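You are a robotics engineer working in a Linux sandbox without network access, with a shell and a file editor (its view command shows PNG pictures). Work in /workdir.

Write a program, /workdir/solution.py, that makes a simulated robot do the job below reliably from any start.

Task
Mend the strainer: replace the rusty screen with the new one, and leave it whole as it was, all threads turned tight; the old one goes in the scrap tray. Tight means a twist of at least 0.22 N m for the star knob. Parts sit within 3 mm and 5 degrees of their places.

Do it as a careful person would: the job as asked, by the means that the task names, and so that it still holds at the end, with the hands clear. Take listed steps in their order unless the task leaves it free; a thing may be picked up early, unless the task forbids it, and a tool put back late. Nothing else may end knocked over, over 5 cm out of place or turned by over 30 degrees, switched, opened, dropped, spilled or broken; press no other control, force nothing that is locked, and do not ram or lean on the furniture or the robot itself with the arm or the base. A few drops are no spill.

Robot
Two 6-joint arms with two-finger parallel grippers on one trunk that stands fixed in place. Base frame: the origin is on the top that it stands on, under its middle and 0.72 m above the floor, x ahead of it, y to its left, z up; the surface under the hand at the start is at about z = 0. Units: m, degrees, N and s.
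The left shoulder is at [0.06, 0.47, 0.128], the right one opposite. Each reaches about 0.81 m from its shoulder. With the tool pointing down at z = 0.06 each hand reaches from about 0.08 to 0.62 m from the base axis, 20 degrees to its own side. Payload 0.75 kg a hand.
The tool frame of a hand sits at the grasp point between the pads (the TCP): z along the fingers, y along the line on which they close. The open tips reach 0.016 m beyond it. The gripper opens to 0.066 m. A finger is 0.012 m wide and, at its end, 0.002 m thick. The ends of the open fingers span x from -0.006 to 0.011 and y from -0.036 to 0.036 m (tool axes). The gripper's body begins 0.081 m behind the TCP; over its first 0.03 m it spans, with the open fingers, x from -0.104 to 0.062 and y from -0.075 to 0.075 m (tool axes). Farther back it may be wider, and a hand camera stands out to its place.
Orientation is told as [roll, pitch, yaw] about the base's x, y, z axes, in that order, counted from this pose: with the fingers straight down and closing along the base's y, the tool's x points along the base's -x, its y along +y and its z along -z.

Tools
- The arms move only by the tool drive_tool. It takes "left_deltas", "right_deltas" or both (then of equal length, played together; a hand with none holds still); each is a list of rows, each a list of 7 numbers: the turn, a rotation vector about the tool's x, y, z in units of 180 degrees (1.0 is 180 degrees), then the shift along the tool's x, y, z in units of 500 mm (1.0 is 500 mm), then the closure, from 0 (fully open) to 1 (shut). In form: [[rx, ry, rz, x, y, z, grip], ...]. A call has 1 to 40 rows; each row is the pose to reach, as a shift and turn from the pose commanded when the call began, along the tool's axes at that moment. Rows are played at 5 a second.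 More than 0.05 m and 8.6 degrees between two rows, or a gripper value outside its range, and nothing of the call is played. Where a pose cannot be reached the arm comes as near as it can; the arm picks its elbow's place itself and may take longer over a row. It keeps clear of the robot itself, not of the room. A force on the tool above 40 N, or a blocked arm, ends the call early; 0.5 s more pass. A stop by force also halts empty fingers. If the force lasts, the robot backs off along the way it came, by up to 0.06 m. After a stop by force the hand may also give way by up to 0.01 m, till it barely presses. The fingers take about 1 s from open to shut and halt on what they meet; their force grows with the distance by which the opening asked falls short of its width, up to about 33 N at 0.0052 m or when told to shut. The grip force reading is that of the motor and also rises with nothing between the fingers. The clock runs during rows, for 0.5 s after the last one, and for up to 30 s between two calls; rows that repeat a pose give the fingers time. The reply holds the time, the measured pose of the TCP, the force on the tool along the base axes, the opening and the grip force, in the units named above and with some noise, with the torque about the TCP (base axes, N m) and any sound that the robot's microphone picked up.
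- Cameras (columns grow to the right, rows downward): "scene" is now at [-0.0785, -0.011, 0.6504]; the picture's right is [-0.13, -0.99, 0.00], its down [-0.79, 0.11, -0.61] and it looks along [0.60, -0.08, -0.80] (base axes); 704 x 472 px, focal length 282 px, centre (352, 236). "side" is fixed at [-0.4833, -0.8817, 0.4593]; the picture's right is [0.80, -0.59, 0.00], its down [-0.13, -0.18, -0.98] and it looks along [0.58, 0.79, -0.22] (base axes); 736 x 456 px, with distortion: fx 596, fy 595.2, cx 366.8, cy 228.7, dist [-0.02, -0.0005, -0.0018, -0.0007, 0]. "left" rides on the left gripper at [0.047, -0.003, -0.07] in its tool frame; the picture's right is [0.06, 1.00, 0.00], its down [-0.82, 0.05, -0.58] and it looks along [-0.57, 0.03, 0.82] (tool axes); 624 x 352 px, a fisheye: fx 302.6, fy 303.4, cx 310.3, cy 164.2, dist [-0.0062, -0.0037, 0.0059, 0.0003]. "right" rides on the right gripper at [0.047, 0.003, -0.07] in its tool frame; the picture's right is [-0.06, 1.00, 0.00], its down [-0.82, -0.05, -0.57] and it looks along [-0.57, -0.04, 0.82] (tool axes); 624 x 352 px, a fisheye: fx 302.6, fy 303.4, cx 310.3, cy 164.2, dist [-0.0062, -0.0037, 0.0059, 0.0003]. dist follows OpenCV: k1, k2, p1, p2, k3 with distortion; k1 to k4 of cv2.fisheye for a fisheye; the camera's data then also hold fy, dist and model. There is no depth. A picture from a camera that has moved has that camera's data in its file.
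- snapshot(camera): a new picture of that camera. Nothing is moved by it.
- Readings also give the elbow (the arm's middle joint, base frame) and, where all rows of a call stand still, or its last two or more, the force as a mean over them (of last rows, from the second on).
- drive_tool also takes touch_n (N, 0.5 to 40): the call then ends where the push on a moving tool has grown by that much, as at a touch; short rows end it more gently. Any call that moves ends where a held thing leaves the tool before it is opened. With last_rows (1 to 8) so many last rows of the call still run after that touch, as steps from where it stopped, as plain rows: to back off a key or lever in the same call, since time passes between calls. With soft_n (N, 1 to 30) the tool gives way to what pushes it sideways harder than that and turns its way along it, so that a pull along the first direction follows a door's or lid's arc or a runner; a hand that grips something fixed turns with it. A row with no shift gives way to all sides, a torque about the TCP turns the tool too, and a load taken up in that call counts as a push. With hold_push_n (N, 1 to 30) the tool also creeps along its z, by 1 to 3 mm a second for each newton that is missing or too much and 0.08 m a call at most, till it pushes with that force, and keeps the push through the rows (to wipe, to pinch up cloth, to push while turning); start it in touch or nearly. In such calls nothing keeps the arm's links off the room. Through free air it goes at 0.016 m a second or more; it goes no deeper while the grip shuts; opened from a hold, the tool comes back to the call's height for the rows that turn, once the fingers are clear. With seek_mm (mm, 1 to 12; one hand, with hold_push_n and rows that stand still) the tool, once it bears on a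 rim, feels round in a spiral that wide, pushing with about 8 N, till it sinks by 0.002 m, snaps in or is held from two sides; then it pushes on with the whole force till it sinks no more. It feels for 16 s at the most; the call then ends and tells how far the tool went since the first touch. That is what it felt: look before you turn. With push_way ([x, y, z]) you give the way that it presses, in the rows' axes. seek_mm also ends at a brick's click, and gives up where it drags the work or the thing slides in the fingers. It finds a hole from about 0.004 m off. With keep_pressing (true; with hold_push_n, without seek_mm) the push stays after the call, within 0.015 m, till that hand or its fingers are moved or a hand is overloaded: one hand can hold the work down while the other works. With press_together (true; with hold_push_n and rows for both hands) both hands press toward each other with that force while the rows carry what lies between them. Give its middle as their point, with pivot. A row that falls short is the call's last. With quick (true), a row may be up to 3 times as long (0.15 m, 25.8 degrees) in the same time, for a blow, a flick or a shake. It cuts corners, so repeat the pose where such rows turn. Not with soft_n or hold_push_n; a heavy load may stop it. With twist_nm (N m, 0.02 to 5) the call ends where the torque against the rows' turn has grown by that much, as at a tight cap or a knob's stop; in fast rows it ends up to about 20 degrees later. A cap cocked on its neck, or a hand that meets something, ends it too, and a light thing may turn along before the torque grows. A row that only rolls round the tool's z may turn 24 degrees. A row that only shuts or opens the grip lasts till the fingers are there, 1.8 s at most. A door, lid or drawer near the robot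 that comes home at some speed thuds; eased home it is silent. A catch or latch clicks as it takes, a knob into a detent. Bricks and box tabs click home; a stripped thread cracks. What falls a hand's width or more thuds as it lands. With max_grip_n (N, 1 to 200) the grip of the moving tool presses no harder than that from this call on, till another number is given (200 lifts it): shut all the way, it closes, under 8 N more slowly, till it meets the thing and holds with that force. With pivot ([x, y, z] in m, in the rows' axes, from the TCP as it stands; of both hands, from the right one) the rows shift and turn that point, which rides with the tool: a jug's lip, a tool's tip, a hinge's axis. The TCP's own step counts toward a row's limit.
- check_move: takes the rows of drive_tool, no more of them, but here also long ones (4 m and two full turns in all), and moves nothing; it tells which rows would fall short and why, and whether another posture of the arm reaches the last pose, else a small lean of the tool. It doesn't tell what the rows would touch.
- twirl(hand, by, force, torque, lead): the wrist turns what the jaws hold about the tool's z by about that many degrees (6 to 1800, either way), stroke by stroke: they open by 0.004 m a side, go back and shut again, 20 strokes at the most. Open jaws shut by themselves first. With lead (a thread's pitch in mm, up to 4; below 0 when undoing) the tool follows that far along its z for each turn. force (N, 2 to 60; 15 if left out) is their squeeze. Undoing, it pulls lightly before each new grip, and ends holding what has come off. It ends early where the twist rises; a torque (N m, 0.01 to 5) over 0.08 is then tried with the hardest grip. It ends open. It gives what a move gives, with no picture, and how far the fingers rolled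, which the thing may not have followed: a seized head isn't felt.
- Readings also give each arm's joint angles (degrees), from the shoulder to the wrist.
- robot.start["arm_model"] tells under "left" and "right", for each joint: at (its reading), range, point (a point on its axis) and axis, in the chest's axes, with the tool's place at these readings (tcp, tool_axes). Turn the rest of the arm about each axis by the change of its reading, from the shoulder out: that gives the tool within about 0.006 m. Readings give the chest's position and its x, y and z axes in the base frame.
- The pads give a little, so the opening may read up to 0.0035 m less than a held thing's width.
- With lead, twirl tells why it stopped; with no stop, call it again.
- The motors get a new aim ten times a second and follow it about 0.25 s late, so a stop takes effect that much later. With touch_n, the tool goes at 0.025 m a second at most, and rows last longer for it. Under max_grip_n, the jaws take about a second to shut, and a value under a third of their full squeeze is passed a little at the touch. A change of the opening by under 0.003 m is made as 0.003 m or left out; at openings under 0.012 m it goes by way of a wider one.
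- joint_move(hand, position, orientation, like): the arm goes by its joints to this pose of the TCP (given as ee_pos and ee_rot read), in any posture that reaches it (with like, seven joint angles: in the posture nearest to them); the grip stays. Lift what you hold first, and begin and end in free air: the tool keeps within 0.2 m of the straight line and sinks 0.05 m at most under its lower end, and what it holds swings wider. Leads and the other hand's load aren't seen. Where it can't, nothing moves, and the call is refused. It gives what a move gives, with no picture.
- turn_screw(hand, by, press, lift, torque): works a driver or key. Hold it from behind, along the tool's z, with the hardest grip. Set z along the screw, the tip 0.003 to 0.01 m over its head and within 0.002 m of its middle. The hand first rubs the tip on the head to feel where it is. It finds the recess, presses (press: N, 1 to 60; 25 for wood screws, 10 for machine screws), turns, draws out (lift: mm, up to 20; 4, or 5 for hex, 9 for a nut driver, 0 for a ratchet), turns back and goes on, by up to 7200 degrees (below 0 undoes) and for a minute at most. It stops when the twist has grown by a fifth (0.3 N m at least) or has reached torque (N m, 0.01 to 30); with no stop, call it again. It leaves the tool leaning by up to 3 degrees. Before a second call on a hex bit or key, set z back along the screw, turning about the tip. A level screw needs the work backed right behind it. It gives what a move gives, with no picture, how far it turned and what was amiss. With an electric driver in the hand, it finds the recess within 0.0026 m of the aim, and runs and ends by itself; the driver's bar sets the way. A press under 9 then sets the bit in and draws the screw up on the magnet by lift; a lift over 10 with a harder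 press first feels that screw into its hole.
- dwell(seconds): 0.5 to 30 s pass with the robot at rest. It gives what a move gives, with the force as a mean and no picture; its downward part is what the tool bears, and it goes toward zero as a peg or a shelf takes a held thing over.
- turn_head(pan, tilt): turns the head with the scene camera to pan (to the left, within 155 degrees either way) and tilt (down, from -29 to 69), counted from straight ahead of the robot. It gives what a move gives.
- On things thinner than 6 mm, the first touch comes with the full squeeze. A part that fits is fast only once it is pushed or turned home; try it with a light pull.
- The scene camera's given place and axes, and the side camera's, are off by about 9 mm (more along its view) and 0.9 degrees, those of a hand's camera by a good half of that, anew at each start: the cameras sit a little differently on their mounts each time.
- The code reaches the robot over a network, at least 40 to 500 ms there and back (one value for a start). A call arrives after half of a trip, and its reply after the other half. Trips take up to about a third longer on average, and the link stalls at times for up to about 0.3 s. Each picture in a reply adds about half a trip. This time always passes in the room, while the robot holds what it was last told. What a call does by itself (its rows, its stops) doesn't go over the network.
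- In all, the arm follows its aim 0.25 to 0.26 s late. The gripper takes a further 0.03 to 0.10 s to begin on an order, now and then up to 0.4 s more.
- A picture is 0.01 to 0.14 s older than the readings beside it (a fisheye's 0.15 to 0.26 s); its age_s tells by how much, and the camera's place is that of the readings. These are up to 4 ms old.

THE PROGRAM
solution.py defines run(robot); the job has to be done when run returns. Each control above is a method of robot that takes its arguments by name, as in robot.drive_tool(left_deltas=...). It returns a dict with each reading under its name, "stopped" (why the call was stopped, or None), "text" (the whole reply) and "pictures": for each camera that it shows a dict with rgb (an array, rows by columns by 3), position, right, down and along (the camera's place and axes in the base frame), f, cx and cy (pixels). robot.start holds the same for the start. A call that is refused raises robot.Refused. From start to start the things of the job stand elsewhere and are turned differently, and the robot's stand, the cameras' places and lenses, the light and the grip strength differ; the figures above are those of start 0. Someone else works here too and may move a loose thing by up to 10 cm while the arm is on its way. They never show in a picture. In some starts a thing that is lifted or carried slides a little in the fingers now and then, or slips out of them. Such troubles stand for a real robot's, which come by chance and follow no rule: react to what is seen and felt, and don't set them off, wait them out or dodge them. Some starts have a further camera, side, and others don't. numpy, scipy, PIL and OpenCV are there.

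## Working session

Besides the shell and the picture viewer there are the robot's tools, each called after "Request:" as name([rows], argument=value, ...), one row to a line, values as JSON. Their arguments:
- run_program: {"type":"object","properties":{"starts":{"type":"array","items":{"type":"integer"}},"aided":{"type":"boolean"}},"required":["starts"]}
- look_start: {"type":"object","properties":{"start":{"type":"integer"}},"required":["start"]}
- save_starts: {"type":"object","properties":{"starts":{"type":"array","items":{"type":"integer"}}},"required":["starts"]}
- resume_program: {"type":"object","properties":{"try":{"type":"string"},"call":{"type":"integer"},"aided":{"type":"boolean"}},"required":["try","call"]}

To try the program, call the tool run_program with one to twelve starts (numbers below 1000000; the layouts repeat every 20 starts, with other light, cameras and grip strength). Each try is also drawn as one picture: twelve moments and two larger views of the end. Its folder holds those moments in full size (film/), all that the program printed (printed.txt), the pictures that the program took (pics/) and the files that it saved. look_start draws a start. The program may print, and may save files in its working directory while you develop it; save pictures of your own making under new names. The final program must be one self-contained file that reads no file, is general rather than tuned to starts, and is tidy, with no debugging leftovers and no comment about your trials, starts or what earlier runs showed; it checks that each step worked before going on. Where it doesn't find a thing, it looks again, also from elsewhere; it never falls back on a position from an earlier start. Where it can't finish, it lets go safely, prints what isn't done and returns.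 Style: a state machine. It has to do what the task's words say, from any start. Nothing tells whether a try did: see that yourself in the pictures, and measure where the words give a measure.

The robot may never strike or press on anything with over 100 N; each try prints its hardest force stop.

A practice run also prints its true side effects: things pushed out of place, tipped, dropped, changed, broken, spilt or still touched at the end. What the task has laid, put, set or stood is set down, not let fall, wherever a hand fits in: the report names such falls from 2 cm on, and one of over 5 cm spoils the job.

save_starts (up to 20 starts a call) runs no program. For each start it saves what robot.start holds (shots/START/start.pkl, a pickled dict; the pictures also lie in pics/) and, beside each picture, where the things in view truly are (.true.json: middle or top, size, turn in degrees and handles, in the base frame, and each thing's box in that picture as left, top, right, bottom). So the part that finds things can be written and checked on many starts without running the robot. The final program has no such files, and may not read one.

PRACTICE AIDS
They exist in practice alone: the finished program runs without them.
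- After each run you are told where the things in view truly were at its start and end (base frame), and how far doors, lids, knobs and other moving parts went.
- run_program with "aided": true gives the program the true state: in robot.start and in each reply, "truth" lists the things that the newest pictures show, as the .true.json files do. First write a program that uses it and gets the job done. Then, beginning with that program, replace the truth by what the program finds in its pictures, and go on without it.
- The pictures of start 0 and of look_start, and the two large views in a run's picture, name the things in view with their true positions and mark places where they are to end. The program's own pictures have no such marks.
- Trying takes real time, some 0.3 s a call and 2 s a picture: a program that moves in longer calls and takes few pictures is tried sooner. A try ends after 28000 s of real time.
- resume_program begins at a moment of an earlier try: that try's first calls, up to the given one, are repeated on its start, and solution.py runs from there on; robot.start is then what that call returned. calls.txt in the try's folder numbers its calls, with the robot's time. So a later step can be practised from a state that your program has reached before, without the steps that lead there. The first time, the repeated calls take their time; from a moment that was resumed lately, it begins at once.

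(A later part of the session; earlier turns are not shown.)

Request:
run_program(starts=[6,8,11,13,14,0,2,4,5,9,17,19], aided=true)

```text
start 6: the program ran to its end; ended at 2404 s after 424 calls; force stops 0; side effects: none; picture: runs/023_start6/film.png
truly, at the start (base frame, m): new screen middle [0.165, 0.168, 0.034], turned 9.0 degrees; strainer cover middle [0.1, 0.05, 0.075], turned -90.0 degrees; clamp bar middle [0.1, 0.05, 0.1], turned -90.0 degrees; star knob middle [0.1, 0.106, 0.118], turned -90.0 degrees; star knob middle [0.1, -0.006, 0.118], turned -90.0 degrees; scrap tray top [0.19, -0.175, 0.004], turned -90.0 degrees; leaflet middle [0.331, 0.158, 0.133], turned -83.0 degrees; burner cap middle [0.06, -0.31, 0.009], turned -102.0 degrees; scrap tray middle [0.19, -0.175, 0.015], turned -90.0 degrees
truly, at the end (base frame, m): new screen middle [0.163, 0.172, 0.034], turned 11.0 degrees; strainer cover middle [0.1, 0.05, 0.075], turned -90.0 degrees; clamp bar middle [0.1, 0.05, 0.1], turned -90.0 degrees; star knob middle [0.1, 0.106, 0.118], turned -90.0 degrees; star knob middle [0.189, 0.154, 0.016], turned -113.0 degrees; scrap tray top [0.19, -0.175, 0.004], turned -90.0 degrees; leaflet middle [0.331, 0.158, 0.133], turned -83.0 degrees; burner cap middle [0.06, -0.31, 0.009], turned -102.0 degrees; scrap tray middle [0.19, -0.175, 0.015], turned -90.0 degrees
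79 INJECT right star knob row 3 of 22
80 trouble: the right arm was stopped: injected
80 trouble: the right star knob has slipped out
233 trouble: the right star knob is not to be found
363 trouble: the right star knob is not to be found
LATE
calls 425 clock 2403.6 real 4162 cpu 1959

start 8: the program ran to its end; ended at 1256 s after 453 calls; force stops 0; side effects: none; picture: runs/023_start8/film.png
truly, at the start (base frame, m): new screen middle [0.232, 0.284, 0.034], turned 98.0 degrees; strainer cover middle [0.2, 0.0, 0.075], turned -90.0 degrees; clamp bar middle [0.2, 0.0, 0.1], turned -90.0 degrees; star knob middle [0.2, 0.056, 0.118], turned -90.0 degrees; star knob middle [0.2, -0.056, 0.118], turned -90.0 degrees; scrap tray top [0.29, -0.225, 0.004], turned -90.0 degrees; scrap tray middle [0.29, -0.225, 0.015], turned -90.0 degrees; leaflet middle [0.494, 0.037, 0.133], turned -93.0 degrees; burner cap middle [0.16, -0.36, 0.009], turned -102.0 degrees
truly, at the end (base frame, m): new screen middle [0.201, 0.0, 0.05], turned 69.0 degrees; strainer cover middle [0.2, 0.0, 0.075], turned -89.0 degrees; clamp bar middle [0.2, 0.001, 0.1], turned 90.0 degrees; star knob middle [0.307, 0.216, 0.016], turned 15.0 degrees; star knob middle [0.441, -0.319, 0.012], turned 88.0 degrees; rusty screen middle [0.29, -0.224, 0.038], turned -118.0 degrees; scrap tray top [0.291, -0.224, 0.004], turned -90.0 degrees; burner cap middle [0.16, -0.36, 0.009], turned -102.0 degrees; scrap tray middle [0.291, -0.224, 0.015], turned -90.0 degrees
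279 trouble: the right arm was stopped: stopped in row 4 (right hand): the held thing left the tool; the commanded pose is now the measured one
279 trouble: the clamp bar has slipped out
290 trouble: the clamp bar is not where it was
336 INJECT left star knob row 2 of 23
337 trouble: the left arm was stopped: injected
337 trouble: the left star knob has slipped out
368 trouble: the left star knob is not where it was
406 trouble: the left star knob is not where it was
417 trouble: the left star knob is not where it was
428 trouble: the left star knob is not where it was
439 trouble: the left star knob is not where it was
450 trouble: the left star knob is not where it was
453 not done: screw on the left star knob; screw on the right star knob; take the hands away
calls 454 clock 1255.7 real 1590 cpu 308

start 11: the program ran to its end; ended at 1325 s after 587 calls; force stops 0; side effects: none; picture: runs/023_start11/film.png
truly, at the start (base frame, m): new screen middle [0.089, 0.189, 0.034], turned -154.0 degrees; strainer cover middle [0.15, 0.05, 0.075], turned -90.0 degrees; clamp bar middle [0.15, 0.05, 0.1], turned -90.0 degrees; star knob middle [0.15, 0.106, 0.118], turned -90.0 degrees; star knob middle [0.15, -0.006, 0.118], turned -90.0 degrees; scrap tray top [0.24, -0.175, 0.004], turned -90.0 degrees; leaflet middle [0.454, -0.069, 0.133], turned -85.0 degrees; scrap tray middle [0.24, -0.175, 0.015], turned -90.0 degrees; burner cap middle [0.11, -0.31, 0.009], turned -102.0 degrees
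truly, at the end (base frame, m): new screen middle [0.15, 0.051, 0.05], turned -155.0 degrees; strainer cover middle [0.15, 0.051, 0.075], turned -88.0 degrees; clamp bar middle [0.15, 0.049, 0.1], turned -91.0 degrees; star knob middle [0.15, 0.106, 0.118], turned -48.0 degrees; star knob middle [0.15, -0.006, 0.119], turned -1.0 degrees; rusty screen middle [0.239, -0.175, 0.038], turned -86.0 degrees; scrap tray top [0.24, -0.175, 0.004], turned -90.0 degrees; burner cap middle [0.11, -0.31, 0.009], turned -102.0 degrees; scrap tray middle [0.24, -0.175, 0.015], turned -90.0 degrees; leaflet middle [0.454, -0.069, 0.133], turned -85.0 degrees
213 INJECT cover row 4 of 34
214 trouble: the left arm was stopped: injected
214 trouble: the cover has slipped out
255 INJECT rusty screen row 0 of 14
256 trouble: the right arm was stopped: injected
256 trouble: the rusty screen has slipped out
271 trouble: the rusty screen is not where it was
487 INJECT right star knob row 0 of 40
488 trouble: the right arm was stopped: injected
488 trouble: the right star knob has slipped out
calls 588 clock 1324.8 real 1401 cpu 126

start 13: the program ran to its end; ended at 1944 s after 626 calls; force stops 0; side effects: none; picture: runs/023_start13/film.png
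truly, at the start (base frame, m): new screen middle [0.12, 0.213, 0.034], turned -5.0 degrees; strainer cover middle [0.15, 0.05, 0.075], turned -90.0 degrees; clamp bar middle [0.15, 0.05, 0.1], turned -90.0 degrees; star knob middle [0.15, 0.106, 0.118], turned -90.0 degrees; star knob middle [0.15, -0.006, 0.118], turned -90.0 degrees; scrap tray top [0.24, -0.175, 0.004], turned -90.0 degrees; leaflet middle [0.426, 0.118, 0.133], turned -91.0 degrees; burner cap middle [0.11, -0.31, 0.009], turned -102.0 degrees; scrap tray middle [0.24, -0.175, 0.015], turned -90.0 degrees
truly, at the end (base frame, m): new screen middle [0.12, 0.213, 0.034], turned -5.0 degrees; strainer cover middle [0.348, 0.41, 0.019], turned -120.0 degrees; clamp bar middle [0.029, 0.189, 0.007], turned -90.0 degrees; star knob middle [0.249, 0.349, 0.012], turned 149.0 degrees; star knob middle [0.248, 0.251, 0.012], turned 180.0 degrees; rusty screen middle [0.159, 0.064, 0.073], turned 164.0 degrees; scrap tray top [0.24, -0.175, 0.004], turned -90.0 degrees; burner cap middle [0.11, -0.31, 0.009], turned -102.0 degrees; scrap tray middle [0.24, -0.175, 0.015], turned -90.0 degrees; leaflet middle [0.426, 0.118, 0.133], turned -91.0 degrees
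163 INJECT cover row 1 of 28
164 trouble: the left arm was stopped: injected
164 trouble: the cover has slipped out
207 INJECT rusty screen row 7 of 23
208 trouble: the right arm was stopped: injected
208 trouble: the rusty screen has slipped out
274 trouble: the rusty screen is not to be found
344 trouble: the rusty screen is not to be found
414 trouble: the rusty screen is not to be found
484 trouble: the rusty screen is not to be found
554 trouble: the rusty screen is not to be found
624 trouble: the rusty screen is not to be found
626 not done: scrap the rusty screen; put in the new screen; put on the cover; put on the clamp bar; screw on the left star knob; screw on the right star knob; take the hands away
calls 627 clock 1943.8 real 2473 cpu 668

start 14: the program ran to its end; ended at 2420 s after 398 calls; force stops 0; side effects: none; picture: runs/023_start14/film.png
truly, at the start (base frame, m): new screen middle [0.346, 0.163, 0.034], turned -25.0 degrees; strainer cover middle [0.2, 0.0, 0.075], turned -90.0 degrees; clamp bar middle [0.2, 0.0, 0.1], turned -90.0 degrees; star knob middle [0.2, 0.056, 0.118], turned -90.0 degrees; star knob middle [0.2, -0.056, 0.118], turned -90.0 degrees; scrap tray top [0.29, -0.225, 0.004], turned -90.0 degrees; leaflet middle [0.494, -0.104, 0.133], turned -84.0 degrees; scrap tray middle [0.29, -0.225, 0.015], turned -90.0 degrees; burner cap middle [0.16, -0.36, 0.009], turned -102.0 degrees
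truly, at the end (base frame, m): new screen middle [0.346, 0.163, 0.034], turned -25.0 degrees; strainer cover middle [0.2, 0.0, 0.075], turned -90.0 degrees; clamp bar middle [0.2, 0.0, 0.1], turned -90.0 degrees; star knob middle [0.2, 0.056, 0.118], turned -90.0 degrees; star knob middle [0.368, 0.007, 0.016], turned -19.0 degrees; scrap tray top [0.29, -0.226, 0.004], turned -90.0 degrees; scrap tray middle [0.29, -0.226, 0.015], turned -90.0 degrees; leaflet middle [0.494, -0.104, 0.133], turned -84.0 degrees; burner cap middle [0.16, -0.36, 0.009], turned -102.0 degrees
70 INJECT right star knob row 5 of 24
71 trouble: the right arm was stopped: injected
71 trouble: the right star knob has slipped out
177 trouble: the right star knob is not to be found
297 trouble: the right star knob is not to be found
392 trouble: the right star knob is not to be found
LATE
calls 399 clock 2419.4 real 4394 cpu 2203

start 0: the program ran to its end; ended at 774 s after 296 calls; force stops 0; side effects: st screen old was dropped, not set down; picture: runs/023_start0/film.png
truly, at the start (base frame, m): new screen middle [0.294, 0.133, 0.034], turned -38.0 degrees; strainer cover middle [0.2, 0.1, 0.075], turned -90.0 degrees; clamp bar middle [0.2, 0.1, 0.1], turned -90.0 degrees; star knob middle [0.2, 0.156, 0.118], turned -90.0 degrees; star knob middle [0.2, 0.044, 0.118], turned -90.0 degrees; scrap tray top [0.29, -0.125, 0.004], turned -90.0 degrees; scrap tray middle [0.29, -0.125, 0.015], turned -90.0 degrees; leaflet middle [0.475, 0.19, 0.133], turned -89.0 degrees; burner cap middle [0.16, -0.26, 0.009], turned -102.0 degrees
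truly, at the end (base frame, m): new screen middle [0.294, 0.133, 0.034], turned -38.0 degrees; strainer cover middle [0.2, 0.299, 0.019], turned -74.0 degrees; clamp bar middle [0.081, 0.158, 0.007], turned -89.0 degrees; star knob middle [0.342, 0.48, 0.012], turned 179.0 degrees; star knob middle [0.304, 0.318, 0.012], turned 147.0 degrees; rusty screen middle [0.28, 0.021, 0.018], turned 66.0 degrees; scrap tray top [0.29, -0.125, 0.004], turned -90.0 degrees; burner cap middle [0.16, -0.26, 0.009], turned -102.0 degrees; leaflet middle [0.475, 0.19, 0.133], turned -89.0 degrees; scrap tray middle [0.29, -0.125, 0.015], turned -90.0 degrees
193 INJECT rusty screen row 7 of 24
194 trouble: the right arm was stopped: injected
194 trouble: the rusty screen has slipped out
211 trouble: the rusty screen is not where it was
231 trouble: the fingers do not get down beside the rusty screen
246 trouble: the rusty screen is not where it was
263 trouble: the fingers do not get down beside the rusty screen
278 trouble: the rusty screen is not where it was
293 trouble: the rusty screen is not where it was
296 not done: scrap the rusty screen; put in the new screen; put on the cover; put on the clamp bar; screw on the left star knob; screw on the right star knob; take the hands away
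calls 297 clock 773.8 real 760 cpu 67

start 2: the program ran to its end; ended at 849 s after 382 calls; force stops 0; side effects: none; picture: runs/023_start2/film.png
truly, at the start (base frame, m): new screen middle [0.237, 0.174, 0.034], turned 94.0 degrees; strainer cover middle [0.1, 0.1, 0.075], turned -90.0 degrees; clamp bar middle [0.1, 0.1, 0.1], turned -90.0 degrees; star knob middle [0.1, 0.156, 0.118], turned -90.0 degrees; star knob middle [0.1, 0.044, 0.118], turned -90.0 degrees; scrap tray top [0.19, -0.125, 0.004], turned -90.0 degrees; leaflet middle [0.415, 0.122, 0.133], turned -78.0 degrees; burner cap middle [0.06, -0.26, 0.009], turned -102.0 degrees
truly, at the end (base frame, m): new screen middle [0.237, 0.174, 0.034], turned 94.0 degrees; strainer cover middle [0.343, 0.44, 0.019], turned -21.0 degrees; clamp bar middle [-0.018, 0.18, 0.007], turned -90.0 degrees; star knob middle [0.22, 0.261, 0.012], turned 74.0 degrees; star knob middle [0.261, 0.06, 0.012], turned 43.0 degrees; rusty screen middle [0.218, 0.101, 0.018], turned -63.0 degrees; scrap tray top [0.19, -0.125, 0.004], turned -90.0 degrees; burner cap middle [0.06, -0.26, 0.009], turned -102.0 degrees; scrap tray middle [0.19, -0.125, 0.015], turned -90.0 degrees; leaflet middle [0.415, 0.122, 0.133], turned -78.0 degrees
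226 INJECT cover row 0 of 34
227 trouble: the left arm was stopped: injected
227 trouble: the cover has slipped out
242 trouble: the left arm was stopped: stopped in row 5 (left hand): the held thing left the tool; the commanded pose is now the measured one
242 trouble: the cover has slipped out
284 INJECT rusty screen row 1 of 14
285 trouble: the right arm was stopped: injected
285 trouble: the rusty screen has slipped out
328 INJECT rusty screen row 2 of 21
329 trouble: the right arm was stopped: injected
329 trouble: the rusty screen has slipped out
342 trouble: there is no way to grip the rusty screen
361 trouble: the left arm was stopped: stopped in row 7 (left hand): the held thing left the tool; the commanded pose is now the measured one
361 trouble: the rusty screen has slipped out
379 trouble: the rusty screen is not where it was
382 not done: scrap the rusty screen; put in the new screen; put on the cover; put on the clamp bar; screw on the left star knob; screw on the right star knob; take the hands away
calls 383 clock 848.7 real 882 cpu 83

start 4: the program ran to its end; ended at 1043 s after 445 calls; force stops 0; side effects: none; picture: runs/023_start4/film.png
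truly, at the start (base frame, m): new screen middle [0.176, 0.016, 0.034], turned -131.0 degrees; strainer cover middle [0.1, 0.1, 0.075], turned -90.0 degrees; clamp bar middle [0.1, 0.1, 0.1], turned -90.0 degrees; star knob middle [0.1, 0.156, 0.118], turned -90.0 degrees; star knob middle [0.1, 0.044, 0.118], turned -90.0 degrees; scrap tray top [0.19, -0.125, 0.004], turned -90.0 degrees; leaflet middle [0.381, 0.197, 0.133], turned -94.0 degrees; burner cap middle [0.06, -0.26, 0.009], turned -102.0 degrees
truly, at the end (base frame, m): new screen middle [0.1, 0.101, 0.05], turned -146.0 degrees; strainer cover middle [0.1, 0.1, 0.075], turned -93.0 degrees; clamp bar middle [0.1, 0.1, 0.1], turned -90.0 degrees; star knob middle [0.227, 0.246, 0.015], turned -40.0 degrees; star knob middle [-0.061, 0.046, 0.012], turned 135.0 degrees; rusty screen middle [0.19, -0.123, 0.038], turned -105.0 degrees; scrap tray top [0.19, -0.125, 0.004], turned -90.0 degrees; leaflet middle [0.381, 0.197, 0.133], turned -94.0 degrees; burner cap middle [0.06, -0.26, 0.009], turned -102.0 degrees; scrap tray middle [0.19, -0.125, 0.015], turned -90.0 degrees
85 INJECT right star knob row 1 of 15
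86 trouble: the left arm was stopped: injected
86 trouble: the right star knob has slipped out
108 trouble: the left arm was stopped: stopped in row 5 (left hand): the held thing left the tool; the commanded pose is now the measured one
108 trouble: the right star knob has slipped out
342 INJECT left star knob row 1 of 34
343 trouble: the left arm was stopped: injected
343 trouble: the left star knob has slipped out
376 trouble: the left star knob does not look right in the fingers
388 trouble: the left star knob does not look right in the fingers
401 trouble: the left star knob does not look right in the fingers
430 INJECT left star knob row 3 of 40
431 trouble: the left arm was stopped: injected
431 trouble: the left star knob has slipped out
442 trouble: the left star knob is not where it was
445 not done: screw on the left star knob; screw on the right star knob; take the hands away
calls 446 clock 1043.1 real 1302 cpu 219

start 5: the program ran to its end; ended at 1017 s after 449 calls; force stops 0; side effects: none; picture: runs/023_start5/film.png
truly, at the start (base frame, m): new screen middle [0.13, 0.221, 0.034], turned 79.0 degrees; strainer cover middle [0.15, 0.05, 0.075], turned -90.0 degrees; clamp bar middle [0.15, 0.05, 0.1], turned -90.0 degrees; star knob middle [0.15, 0.106, 0.118], turned -90.0 degrees; star knob middle [0.15, -0.006, 0.118], turned -90.0 degrees; scrap tray top [0.24, -0.175, 0.004], turned -90.0 degrees; leaflet middle [0.428, 0.103, 0.133], turned -93.0 degrees; burner cap middle [0.11, -0.31, 0.009], turned -102.0 degrees; scrap tray middle [0.24, -0.175, 0.015], turned -90.0 degrees
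truly, at the end (base frame, m): new screen middle [0.15, 0.05, 0.05], turned 79.0 degrees; strainer cover middle [0.151, 0.05, 0.075], turned -91.0 degrees; clamp bar middle [0.149, 0.049, 0.1], turned -90.0 degrees; star knob middle [0.15, 0.106, 0.118], turned -48.0 degrees; star knob middle [0.15, -0.006, 0.119], turned 57.0 degrees; rusty screen middle [0.241, -0.175, 0.038], turned -102.0 degrees; scrap tray top [0.24, -0.175, 0.004], turned -90.0 degrees; burner cap middle [0.11, -0.31, 0.009], turned -102.0 degrees; scrap tray middle [0.24, -0.175, 0.015], turned -90.0 degrees; leaflet middle [0.428, 0.103, 0.133], turned -93.0 degrees
calls 450 clock 1017.0 real 1085 cpu 68

start 9: the program ran to its end; ended at 1174 s after 499 calls; force stops 0; side effects: none; picture: runs/023_start9/film.png
truly, at the start (base frame, m): new screen middle [0.114, 0.105, 0.034], turned -67.0 degrees; strainer cover middle [0.2, 0.1, 0.075], turned -90.0 degrees; clamp bar middle [0.2, 0.1, 0.1], turned -90.0 degrees; star knob middle [0.2, 0.156, 0.118], turned -90.0 degrees; star knob middle [0.2, 0.044, 0.118], turned -90.0 degrees; scrap tray top [0.29, -0.125, 0.004], turned -90.0 degrees; scrap tray middle [0.29, -0.125, 0.015], turned -90.0 degrees; leaflet middle [0.506, 0.099, 0.133], turned -97.0 degrees; burner cap middle [0.16, -0.26, 0.009], turned -102.0 degrees
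truly, at the end (base frame, m): new screen middle [0.201, 0.101, 0.05], turned -45.0 degrees; strainer cover middle [0.2, 0.1, 0.075], turned -92.0 degrees; clamp bar middle [0.199, 0.099, 0.1], turned -90.0 degrees; star knob middle [0.2, 0.156, 0.118], turned 20.0 degrees; star knob middle [0.2, 0.044, 0.119], turned -103.0 degrees; rusty screen middle [0.29, -0.123, 0.038], turned -105.0 degrees; scrap tray top [0.29, -0.125, 0.004], turned -90.0 degrees; burner cap middle [0.16, -0.26, 0.009], turned -102.0 degrees; scrap tray middle [0.29, -0.125, 0.015], turned -90.0 degrees
134 INJECT left star knob row 3 of 5
135 trouble: the left arm was stopped: injected
135 trouble: the left star knob has slipped out
175 INJECT clamp bar row 5 of 11
176 trouble: the left arm was stopped: injected
176 trouble: the clamp bar has slipped out
213 INJECT cover row 0 of 11
214 trouble: the left arm was stopped: injected
267 trouble: the new screen is not where it was
calls 500 clock 1174.2 real 1264 cpu 110

start 17: the program ran to its end; ended at 2207 s after 879 calls; force stops 0; side effects: none; picture: runs/023_start17/film.png
truly, at the start (base frame, m): new screen middle [0.222, 0.165, 0.034], turned -12.0 degrees; strainer cover middle [0.15, 0.05, 0.075], turned -90.0 degrees; clamp bar middle [0.15, 0.05, 0.1], turned -90.0 degrees; star knob middle [0.15, 0.106, 0.118], turned -90.0 degrees; star knob middle [0.15, -0.006, 0.118], turned -90.0 degrees; scrap tray top [0.24, -0.175, 0.004], turned -90.0 degrees; leaflet middle [0.464, -0.013, 0.133], turned -99.0 degrees; scrap tray middle [0.24, -0.175, 0.015], turned -90.0 degrees; burner cap middle [0.11, -0.31, 0.009], turned -102.0 degrees
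truly, at the end (base frame, m): new screen middle [0.151, 0.05, 0.05], turned -27.0 degrees; strainer cover middle [0.151, 0.05, 0.075], turned -93.0 degrees; clamp bar middle [0.15, 0.05, 0.1], turned -91.0 degrees; star knob middle [0.15, 0.106, 0.118], turned -40.0 degrees; star knob middle [0.15, -0.006, 0.119], turned -13.0 degrees; rusty screen middle [0.241, -0.175, 0.038], turned -105.0 degrees; scrap tray top [0.24, -0.175, 0.004], turned -90.0 degrees; burner cap middle [0.11, -0.31, 0.009], turned -102.0 degrees; scrap tray middle [0.24, -0.175, 0.015], turned -90.0 degrees
173 INJECT clamp bar row 3 of 21
174 trouble: the left arm was stopped: injected
174 trouble: the clamp bar has slipped out
258 INJECT cover row 3 of 28
259 trouble: the left arm was stopped: injected
259 trouble: the cover has slipped out
387 trouble: the cover cannot be stood up
515 trouble: the cover cannot be stood up
645 trouble: the cover cannot be stood up
691 INJECT cover row 5 of 40
692 trouble: the left arm was stopped: injected
692 trouble: the cover has slipped out
calls 880 clock 2206.4 real 2202 cpu 197

start 19: the program ran to its end; ended at 515 s after 218 calls; force stops 0; side effects: none; picture: runs/023_start19/film.png
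truly, at the start (base frame, m): new screen middle [0.06, 0.099, 0.034], turned 175.0 degrees; strainer cover middle [0.2, 0.1, 0.075], turned -90.0 degrees; clamp bar middle [0.2, 0.1, 0.1], turned -90.0 degrees; star knob middle [0.2, 0.156, 0.118], turned -90.0 degrees; star knob middle [0.2, 0.044, 0.118], turned -90.0 degrees; scrap tray top [0.29, -0.125, 0.004], turned -90.0 degrees; leaflet middle [0.501, 0.062, 0.133], turned -86.0 degrees; burner cap middle [0.16, -0.26, 0.009], turned -102.0 degrees
truly, at the end (base frame, m): new screen middle [0.033, 0.064, 0.034], turned 79.0 degrees; strainer cover middle [-0.07, 0.046, 0.027], turned 159.0 degrees; clamp bar middle [0.442, 0.42, 0.007], turned -90.0 degrees; star knob middle [0.342, 0.419, 0.012], turned 164.0 degrees; star knob middle [0.302, 0.32, 0.012], turned 149.0 degrees; rusty screen middle [0.2, 0.1, 0.05], turned -90.0 degrees; scrap tray top [0.29, -0.125, 0.004], turned -90.0 degrees; burner cap middle [0.16, -0.26, 0.009], turned -102.0 degrees; scrap tray middle [0.29, -0.125, 0.015], turned -90.0 degrees
174 INJECT cover row 4 of 16
175 trouble: the left arm was stopped: injected
175 trouble: the cover has slipped out
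198 trouble: the left hand does not get to its place
206 trouble: the cover is not where it was
210 trouble: the left hand finds no free way
212 trouble: the left hand finds no free way
214 trouble: the left hand finds no free way
216 trouble: the left hand finds no free way
218 trouble: the left hand finds no free way
218 not done: lift off the cover; scrap the rusty screen; put in the new screen; put on the cover; put on the clamp bar; screw on the left star knob; screw on the right star knob; take the hands away
calls 219 clock 515.0 real 633 cpu 77
```

```bash
cd /workdir; cat mk.sh; wc -l src/*; ls runs | tail -30; ls dev
```

```text
#!/bin/bash
# usage: mk.sh [dev files to append]
cd /workdir
if [ -n "$1" ]; then cat src/[a-z]_*.py dev/hook.py "$@" > solution.py; else cat src/[a-z]_*.py > solution.py; fi
cat src/[a-z]_*.py dev/hook.py > dev/lib.py
python3 -c "import ast;ast.parse(open('solution.py').read())"
   94 src/a_geometry.py
  117 src/b_solids.py
   81 src/c_parts.py
  269 src/d_vision.py
  266 src/e_arm.py
  220 src/f_bench.py
  424 src/g_hand.py
  351 src/h_job.py
 1822 total
020_start5
020_start6
020_start7
020_start9
021_start1
021_start10
021_start12
021_start3
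021_start6
021_start7
022_start0
022_start11
022_start13
022_start14
022_start2
022_start4
022_start6
022_start8
023_start0
023_start11
023_start13
023_start14
023_start17
023_start19
023_start2
023_start4
023_start5
023_start6
023_start8
023_start9
V14.pkl
V15.pkl
ba.py
ba8.pkl
ba8b.pkl
base.py
calls.py
e1.py
e10.py
e11.py
e12.py
e13.py
e14.py
e2.py
e3.py
e4.py
e5.py
e6.py
e7.py
e8.py
e9.py
ed.py
geo.py
grab.py
hook.py
inject.py
kin.py
lib.py
model.py
mont.py
off.py
poses8.pkl
rep.py
src_020
t1.py
t10.py
t11.py
t12.py
t13.py
t14.py
t15.py
t16.py
t17.py
t18.py
t19.py
t2.py
t20.py
t21.py
t22.py
t23.py
t24.py
t25.py
t26.py
t27.py
t28.py
t3.py
t30.py
t31.py
t32.py
t33.py
t34.py
t35.py
t36.py
t37.py
t38.py
t4.py
t5.py
t6.py
t7.py
t8.py
t9.py
trace.py
views_020_start0.pkl
views_020_start16.pkl
views_020_start2.pkl
views_020_start7.pkl
views_020_start9.pkl
views_021_start12.pkl
views_021_start7.pkl
vis.py
vw.py
x1.py
```

```bash
cd /workdir; cat src/h_job.py
```

```text
# ---------------------------------------------------------------- the job

HEAD_POSES = [(5, 62), (-15, 56), (25, 56), (5, 48), (5, 69)]
TIGHT_TWIST = 0.42
MOST_FAILURES = 8


class Job:
    """The steps of the job. Each may be begun again after trouble, and raises Trouble unless it has worked."""

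    def __init__(self, robot):
        self.robot, self.bench, self.head, self.head_base = robot, Bench(), None, EYE
        self.hands = [Hand(robot, side, self.bench) for side in ("left", "right")]
        self.hand = self.hands[0]

    def use(self, hand):
        for other in self.hands:
            if other is not hand:
                other.park()
        self.hand = hand
        hand.learn_errors()
        self.bench.base = hand.base(hand.errors)
        return hand

    def nearest_hands(self, *places):
        return sorted(self.hands, key=lambda hand: max(norm(place[:2, 3] - hand.shoulder[:2]) for place in places))

    # -- finding things

    def overviews(self, most=None):
        for head in HEAD_POSES[:most]:
            self.withdraw()
            if head != self.head:
                self.robot.turn_head(pan=head[0], tilt=head[1])
                self.robot.dwell(seconds=0.5)
                self.head = head
            picture = self.robot.snapshot(camera="scene")["pictures"]["scene"]
            yield View(picture, self.head_base @ camera_pose(picture))

    def close_view(self, hands, point, radius, skip=0):
        """A view of a point from the first of these hands that gets one, or None."""
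        for hand in hands:
            if hand.viewpoints(point, radius):
                self.use(hand).set_opening(OPEN_WIDTH)
                tools = hand.viewpoints(point, radius)
                if hand.try_to_go(tools[skip:] + tools[:skip]) is not None:
                    return hand.look()
        return None

    def survey(self):
        bench = self.bench
        if bench.overview is None:
            self.find_strainer()
        for thing in (bench.leaflet, bench.tray, bench.new_screen):
            if thing.place is None:
                thing.place = next(self.hunt(thing), None)
            if thing.place is None:
                raise Trouble(f"the {thing.name} is not to be found")

    def find_strainer(self):
        for view in self.overviews():
            score, where = search(view, BODY, [turn("z", yaw) for yaw in range(-90, 90, 15)],
                                  np.array([0.25, 0, 0]), 0.3, 1.8)
            fit = fit_part(view, BODY, where, [], sigmas([0.01, 0.01, 10], [10, 10, 0.01]), (5, 3, 2, 2))
            if score > 0.3 and fit.share > 0.35:
                self.bench.base = self.head_base = inv(fit.where)
                self.bench.overview, view.camera = view, self.head_base @ view.camera
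                for hand in self.hands:
                    hand.base_guess = self.bench.base
                return
        raise Trouble("the strainer is not to be seen")

    def scan(self, thing, centre):
        """Where a thing may lie, as a hand sees it from high over a point of the table."""
        centre = centre * [1, 1, 0]
        view = self.close_view(self.nearest_hands(shift(*centre)), centre + [0, 0, 0.13], 0.05)
        return [] if view is None else self.bench.spot(view, thing, centre, 0.2)

    def hunt(self, thing):
        """Look all over the table for a thing, from the head and then with the hands. Yields where it may be."""
        bench = self.bench
        if thing is bench.leaflet:
            for view in self.overviews():
                yield from bench.spot(view, thing, (0.2, 0), 0.42)
            return
        for view in self.overviews(2):
            yield from bench.spot(view, thing, (0.05, 0), 0.42, 1)
        for centre in sorted(disc(0.42, 0.16), key=lambda centre: norm(centre - thing.last_seen)):
            if apply(inv(bench.base), centre)[0] > -0.1:
                yield from self.scan(thing, centre)

    def guesses(self, thing):
        """Yields where a thing may be: where it was, on the strainer if it slipped out there, near by, anywhere."""
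        if thing.place is not None:
            thing.last_seen = thing.place[:3, 3]
            yield thing.place
        if isinstance(thing, Part) and norm((thing.last_seen - thing.seat[:3, 3])[:2]) < 0.04:
            yield from (raised(thing.seat, thing.entry * share) for share in (1, 0, 0.5))
        yield from self.scan(thing, thing.last_seen)
        yield from self.hunt(thing)

    def locate(self, thing, *goals):
        """Make sure where a thing is, from close by. Gives the view that shows it."""
        for guess in self.guesses(thing):
            top = np.r_[thing.foot(guess)[:2], apply(guess, thing.points)[:, 2].max()]
            for skip in (0, 3):
                thing.place = guess
                view = self.close_view(self.nearest_hands(guess, *goals), top, thing.radius, skip)
                thing.place = None if view is None else self.bench.confirm(view, thing, guess)
                if thing.place is not None:
                    return view
        raise Trouble(f"the {thing.name} is not to be found")

    # -- moving parts

    def take(self, part, hands):
        """Pick a part up with the first of these hands that can."""
        for hand in hands:
            if hand.grasps(part, part.place):
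                for grasp in self.use(hand).grasps(part, part.place)[:1]:
                    hand.pick_up(part, grasp)
                    return hand
        raise Trouble(f"there is no way to grip the {part.name}")

    def put_in_order(self, part, *goals):
        """See that a loose part stands upright on the table; tip it up grip by grip where it has fallen over."""
        for _ in range(8):
            self.locate(part, *goals)
            if part.stands:
                return
            if isinstance(part, Knob) and part.over_seat:
                part.seated, part.turns = True, 0
                self.unscrew(part)
            else:
                self.take(part, self.nearest_hands(part.place)).put_aside()
        raise Trouble(f"the {part.name} cannot be stood up")

    def set_aside(self, hand):
        part = hand.held
        hand.put_aside()
        found = self.bench.confirm(hand.look(), part, part.place)
        part.place = part.place if found is None else found
        if found is None or not part.stands:
            raise Trouble(f"the {part.name} does not stand where it was put")

    def remove(self, part):
        if part.seated:
            hands = sorted(self.nearest_hands(part.seat), key=lambda hand: not hand.has_room_for(part))
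            self.set_aside(self.take(part, hands))
        else:
            self.put_in_order(part)

    def scrapped(self):
        return self.bench.tray_floor(self.locate(self.bench.tray))[1] > 0.04

    def scrap(self):
        tray, part = self.bench.tray, self.bench.old_screen
        if self.scrapped() and not part.seated:
            return
        if not part.seated:
            self.put_in_order(part, tray.place)
        hand = self.take(part, self.nearest_hands(part.place, tray.place))
        landing = hand.hover([raised(tray.place, TRAY_FLOOR)], tray.height + 0.015, tray)
        if self.bench.tray_floor(hand.look(), hand.load)[0] < 0.8:
            raise Trouble("the scrap tray is not under the hand")
        hand.put_down(landing)
        if not self.scrapped():
            raise Trouble("the rusty screen is not in the scrap tray")

    def fetch(self, part):
        """Get a part into a hand from straight above, ready for its seat."""
        self.put_in_order(part, part.seat)
        hand = self.take(part, self.nearest_hands(part.place, part.seat))
        if lean(hand.tool) < 174:
            raise Trouble(f"the {part.name} is gripped askew")
        return hand

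    def fit(self, part):
        hand = self.fetch(part)
        hand.insert(part.seat)
        hand.let_go()
        if not self.bench.sits(hand.look(), part):
            raise Trouble(f"the {part.name} does not sit in its place")
        part.place, part.seated = part.seat, True

    # -- the knobs

    def grasp_knob(self, knob, undo):
        """Bring the open fingers round a knob on its stud. Gives the hand, its yaw and the limits of its yaw."""
        knob.place = knob.on_thread
        self.locate(knob)
        if not knob.over_seat:
            knob.seated = False
            raise Trouble(f"the {knob.name} has fallen off its stud")
        low, high = self.hand.sweep(knob.grasp_on_thread(0)[:3, 3])
        flat = heading(knob.place) + 90
        yaw = low + (flat - low) % 60 if undo else high - (high - flat) % 60
        knob.place = knob.on_thread @ turn("z", yaw - 90)
        self.hand.reach_for(knob, knob.grasp_on_thread(yaw))
        return self.hand, yaw, low, high

    def unscrew(self, knob):
        if not knob.seated:
            return self.put_in_order(knob)
        hand, yaw, _, high = self.grasp_knob(knob, undo=True)
        knob.tight, stroke = False, (high - yaw) // 60 * 60
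        while True:
            hand.centre_on(knob.grasp_on_thread(yaw))
            hand.set_opening(0)
            if not hand.holds(knob):
                raise Trouble(f"the fingers missed the {knob.name}")
            if knob.turns == 0 and not hand.tug():
                break
            if not hand.nudge_by(rolled(stroke, 8 if knob.turns >= knob.THREAD else 20)):
                raise Trouble(f"the {knob.name} does not turn")
            knob.turns -= stroke
            knob.place = knob.on_thread @ turn("z", heading(hand.tool) - 90)
            if knob.turns <= 0 and not hand.tug():
                break
            if knob.turns < -1500:
                knob.turns = 0
                raise Trouble(f"the {knob.name} does not come off")
            hand.wind_back(-stroke)
        knob.place = raised(knob.place, hand.tool[2, 3] - knob.grip_height - knob.place[2, 3])
        hand.lift(knob)
        self.set_aside(hand)

    def start_thread(self, knob):
        """Set a knob on its stud and turn it until it holds against a light pull."""
        hand = self.fetch(knob)
        knob.turns = 0
        low, high = hand.sweep(knob.grasp_on_thread(0)[:3, 3])
        entry, stroke = knob.seat[2, 3] + knob.entry - knob.on_thread[2, 3], (high - low - 20) // 60 * 60
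        seat = knob.on_thread @ turn("z", high - heading(inv(hand.grip)))
        hand.go([raised(seat @ inv(hand.grip), entry + 0.022)])
        for _ in range(3):
            hand.lower_into(seat, entry)
            hand.nudge_by(rolled(-stroke, 10))
            hand.check_hold()
            if hand.tug():
                hand.held, knob.place, knob.seated, knob.turns = None, seat, True, stroke
                hand.wind_back(stroke)
                return hand, high, low, high
            hand.rise(0.012)
            hand.nudge_by(rolled(stroke, 22))
        raise Trouble(f"the {knob.name} does not catch its thread")

    def screw_on(self, knob):
        if knob.seated and knob.turns <= 0:
            self.unscrew(knob)
        hand, yaw, low, high = self.grasp_knob(knob, undo=False) if knob.seated else self.start_thread(knob)
        free_twists = []
        while not knob.tight:
            hand.centre_on(knob.grasp_on_thread(yaw))
            hand.set_opening(0)
            if not hand.holds(knob):
                raise Trouble(f"the fingers missed the {knob.name}")
            stroke, start = (yaw - low - 20) // 60 * 60, heading(hand.command)
            nearly_home = knob.turns + stroke > knob.THREAD - 360
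            hand.nudge_by(rolled(-stroke, 6 if nearly_home else 16), twist_nm=0.15)
            free_twist = np.median(free_twists) if free_twists else 0.06
            if hand.reply["stopped"] or hand.twist > free_twist + 0.12:
                knob.tight = hand.tighten(free_twist + TIGHT_TWIST)
            elif not nearly_home:
                free_twists.append(hand.twist)
            turned = round(start - heading(hand.command) + 15) % 360 - 15
            knob.turns += turned
            if knob.turns > knob.THREAD + 1500:
                knob.turns = knob.THREAD
                raise Trouble(f"the {knob.name} does not get tight")
            back = 0 if knob.tight else (high + 1 - yaw + turned) // 60 * 60
            hand.wind_back(back)
            yaw += back - turned
        hand.rise(0.05)
        if knob.turns < knob.THREAD - 720:
            self.unscrew(knob)
            raise Trouble(f"the {knob.name} jams before it is down")
        knob.place, knob.turns = knob.seat, knob.THREAD

    # -- trouble and the end

    def recover(self):
        """Get the working hand empty and up into free air."""
        hand = self.hand
        if hand.parked or self.bench.overview is None:
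            return
        if hand.held:
            hand.check_hold()
            hand.back_off(0.19, 0.02)
            hand.put_aside()
        else:
            hand.set_opening(max(hand.width, 0.05))
            hand.back_off(0.17, 0.045)

    def put_back(self):
        """Leave what the hand still holds in its seat on the strainer."""
        hand, part = self.hand, self.hand.held
        if part:
            hand.insert(part.on_thread if isinstance(part, Knob) else part.seat)
            hand.let_go()

    def withdraw(self):
        for hand in self.hands:
            hand.park()


def steps_of(job):
    bench = job.bench
    return [("look over the bench", job.survey),
            *((f"unscrew the {knob.name}", partial(job.unscrew, knob)) for knob in bench.knobs[::-1]),
            ("lift off the clamp bar", partial(job.remove, bench.bar)),
            ("lift off the cover", partial(job.remove, bench.cover)),
            ("scrap the rusty screen", job.scrap),
            ("put in the new screen", partial(job.fit, bench.new_screen)),
            ("put on the cover", partial(job.fit, bench.cover)),
            ("put on the clamp bar", partial(job.fit, bench.bar)),
            *((f"screw on the {knob.name}", partial(job.screw_on, knob)) for knob in bench.knobs),
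            ("take the hands away", job.withdraw)]


class State(enum.Enum):
    WORKING, RECOVERING, GIVING_UP, FINISHED = range(4)


def succeeds(robot, action):
    try:
        action()
    except (Trouble, robot.Refused) as trouble:
        print(f"trouble: {trouble}")
        return False
    return True


def run(robot):
    job = Job(robot)
    steps, state, failures = steps_of(job), State.WORKING, 0
    while state is not State.FINISHED:
        if state is State.GIVING_UP:
            for action in (job.recover, job.put_back, job.withdraw):
                succeeds(robot, action)
            print("not done: " + "; ".join(name for name, _ in steps))
            state = State.FINISHED
        elif not succeeds(robot, job.recover if state is State.RECOVERING else steps[0][1]):
            failures += 1
            state = State.RECOVERING if failures < MOST_FAILURES else State.GIVING_UP
        elif state is State.RECOVERING:
            state = State.WORKING
        else:
            print(f"done: {steps[0][0]}")
            steps, failures = steps[1:], 0
            state = State.WORKING if steps else State.FINISHED
```

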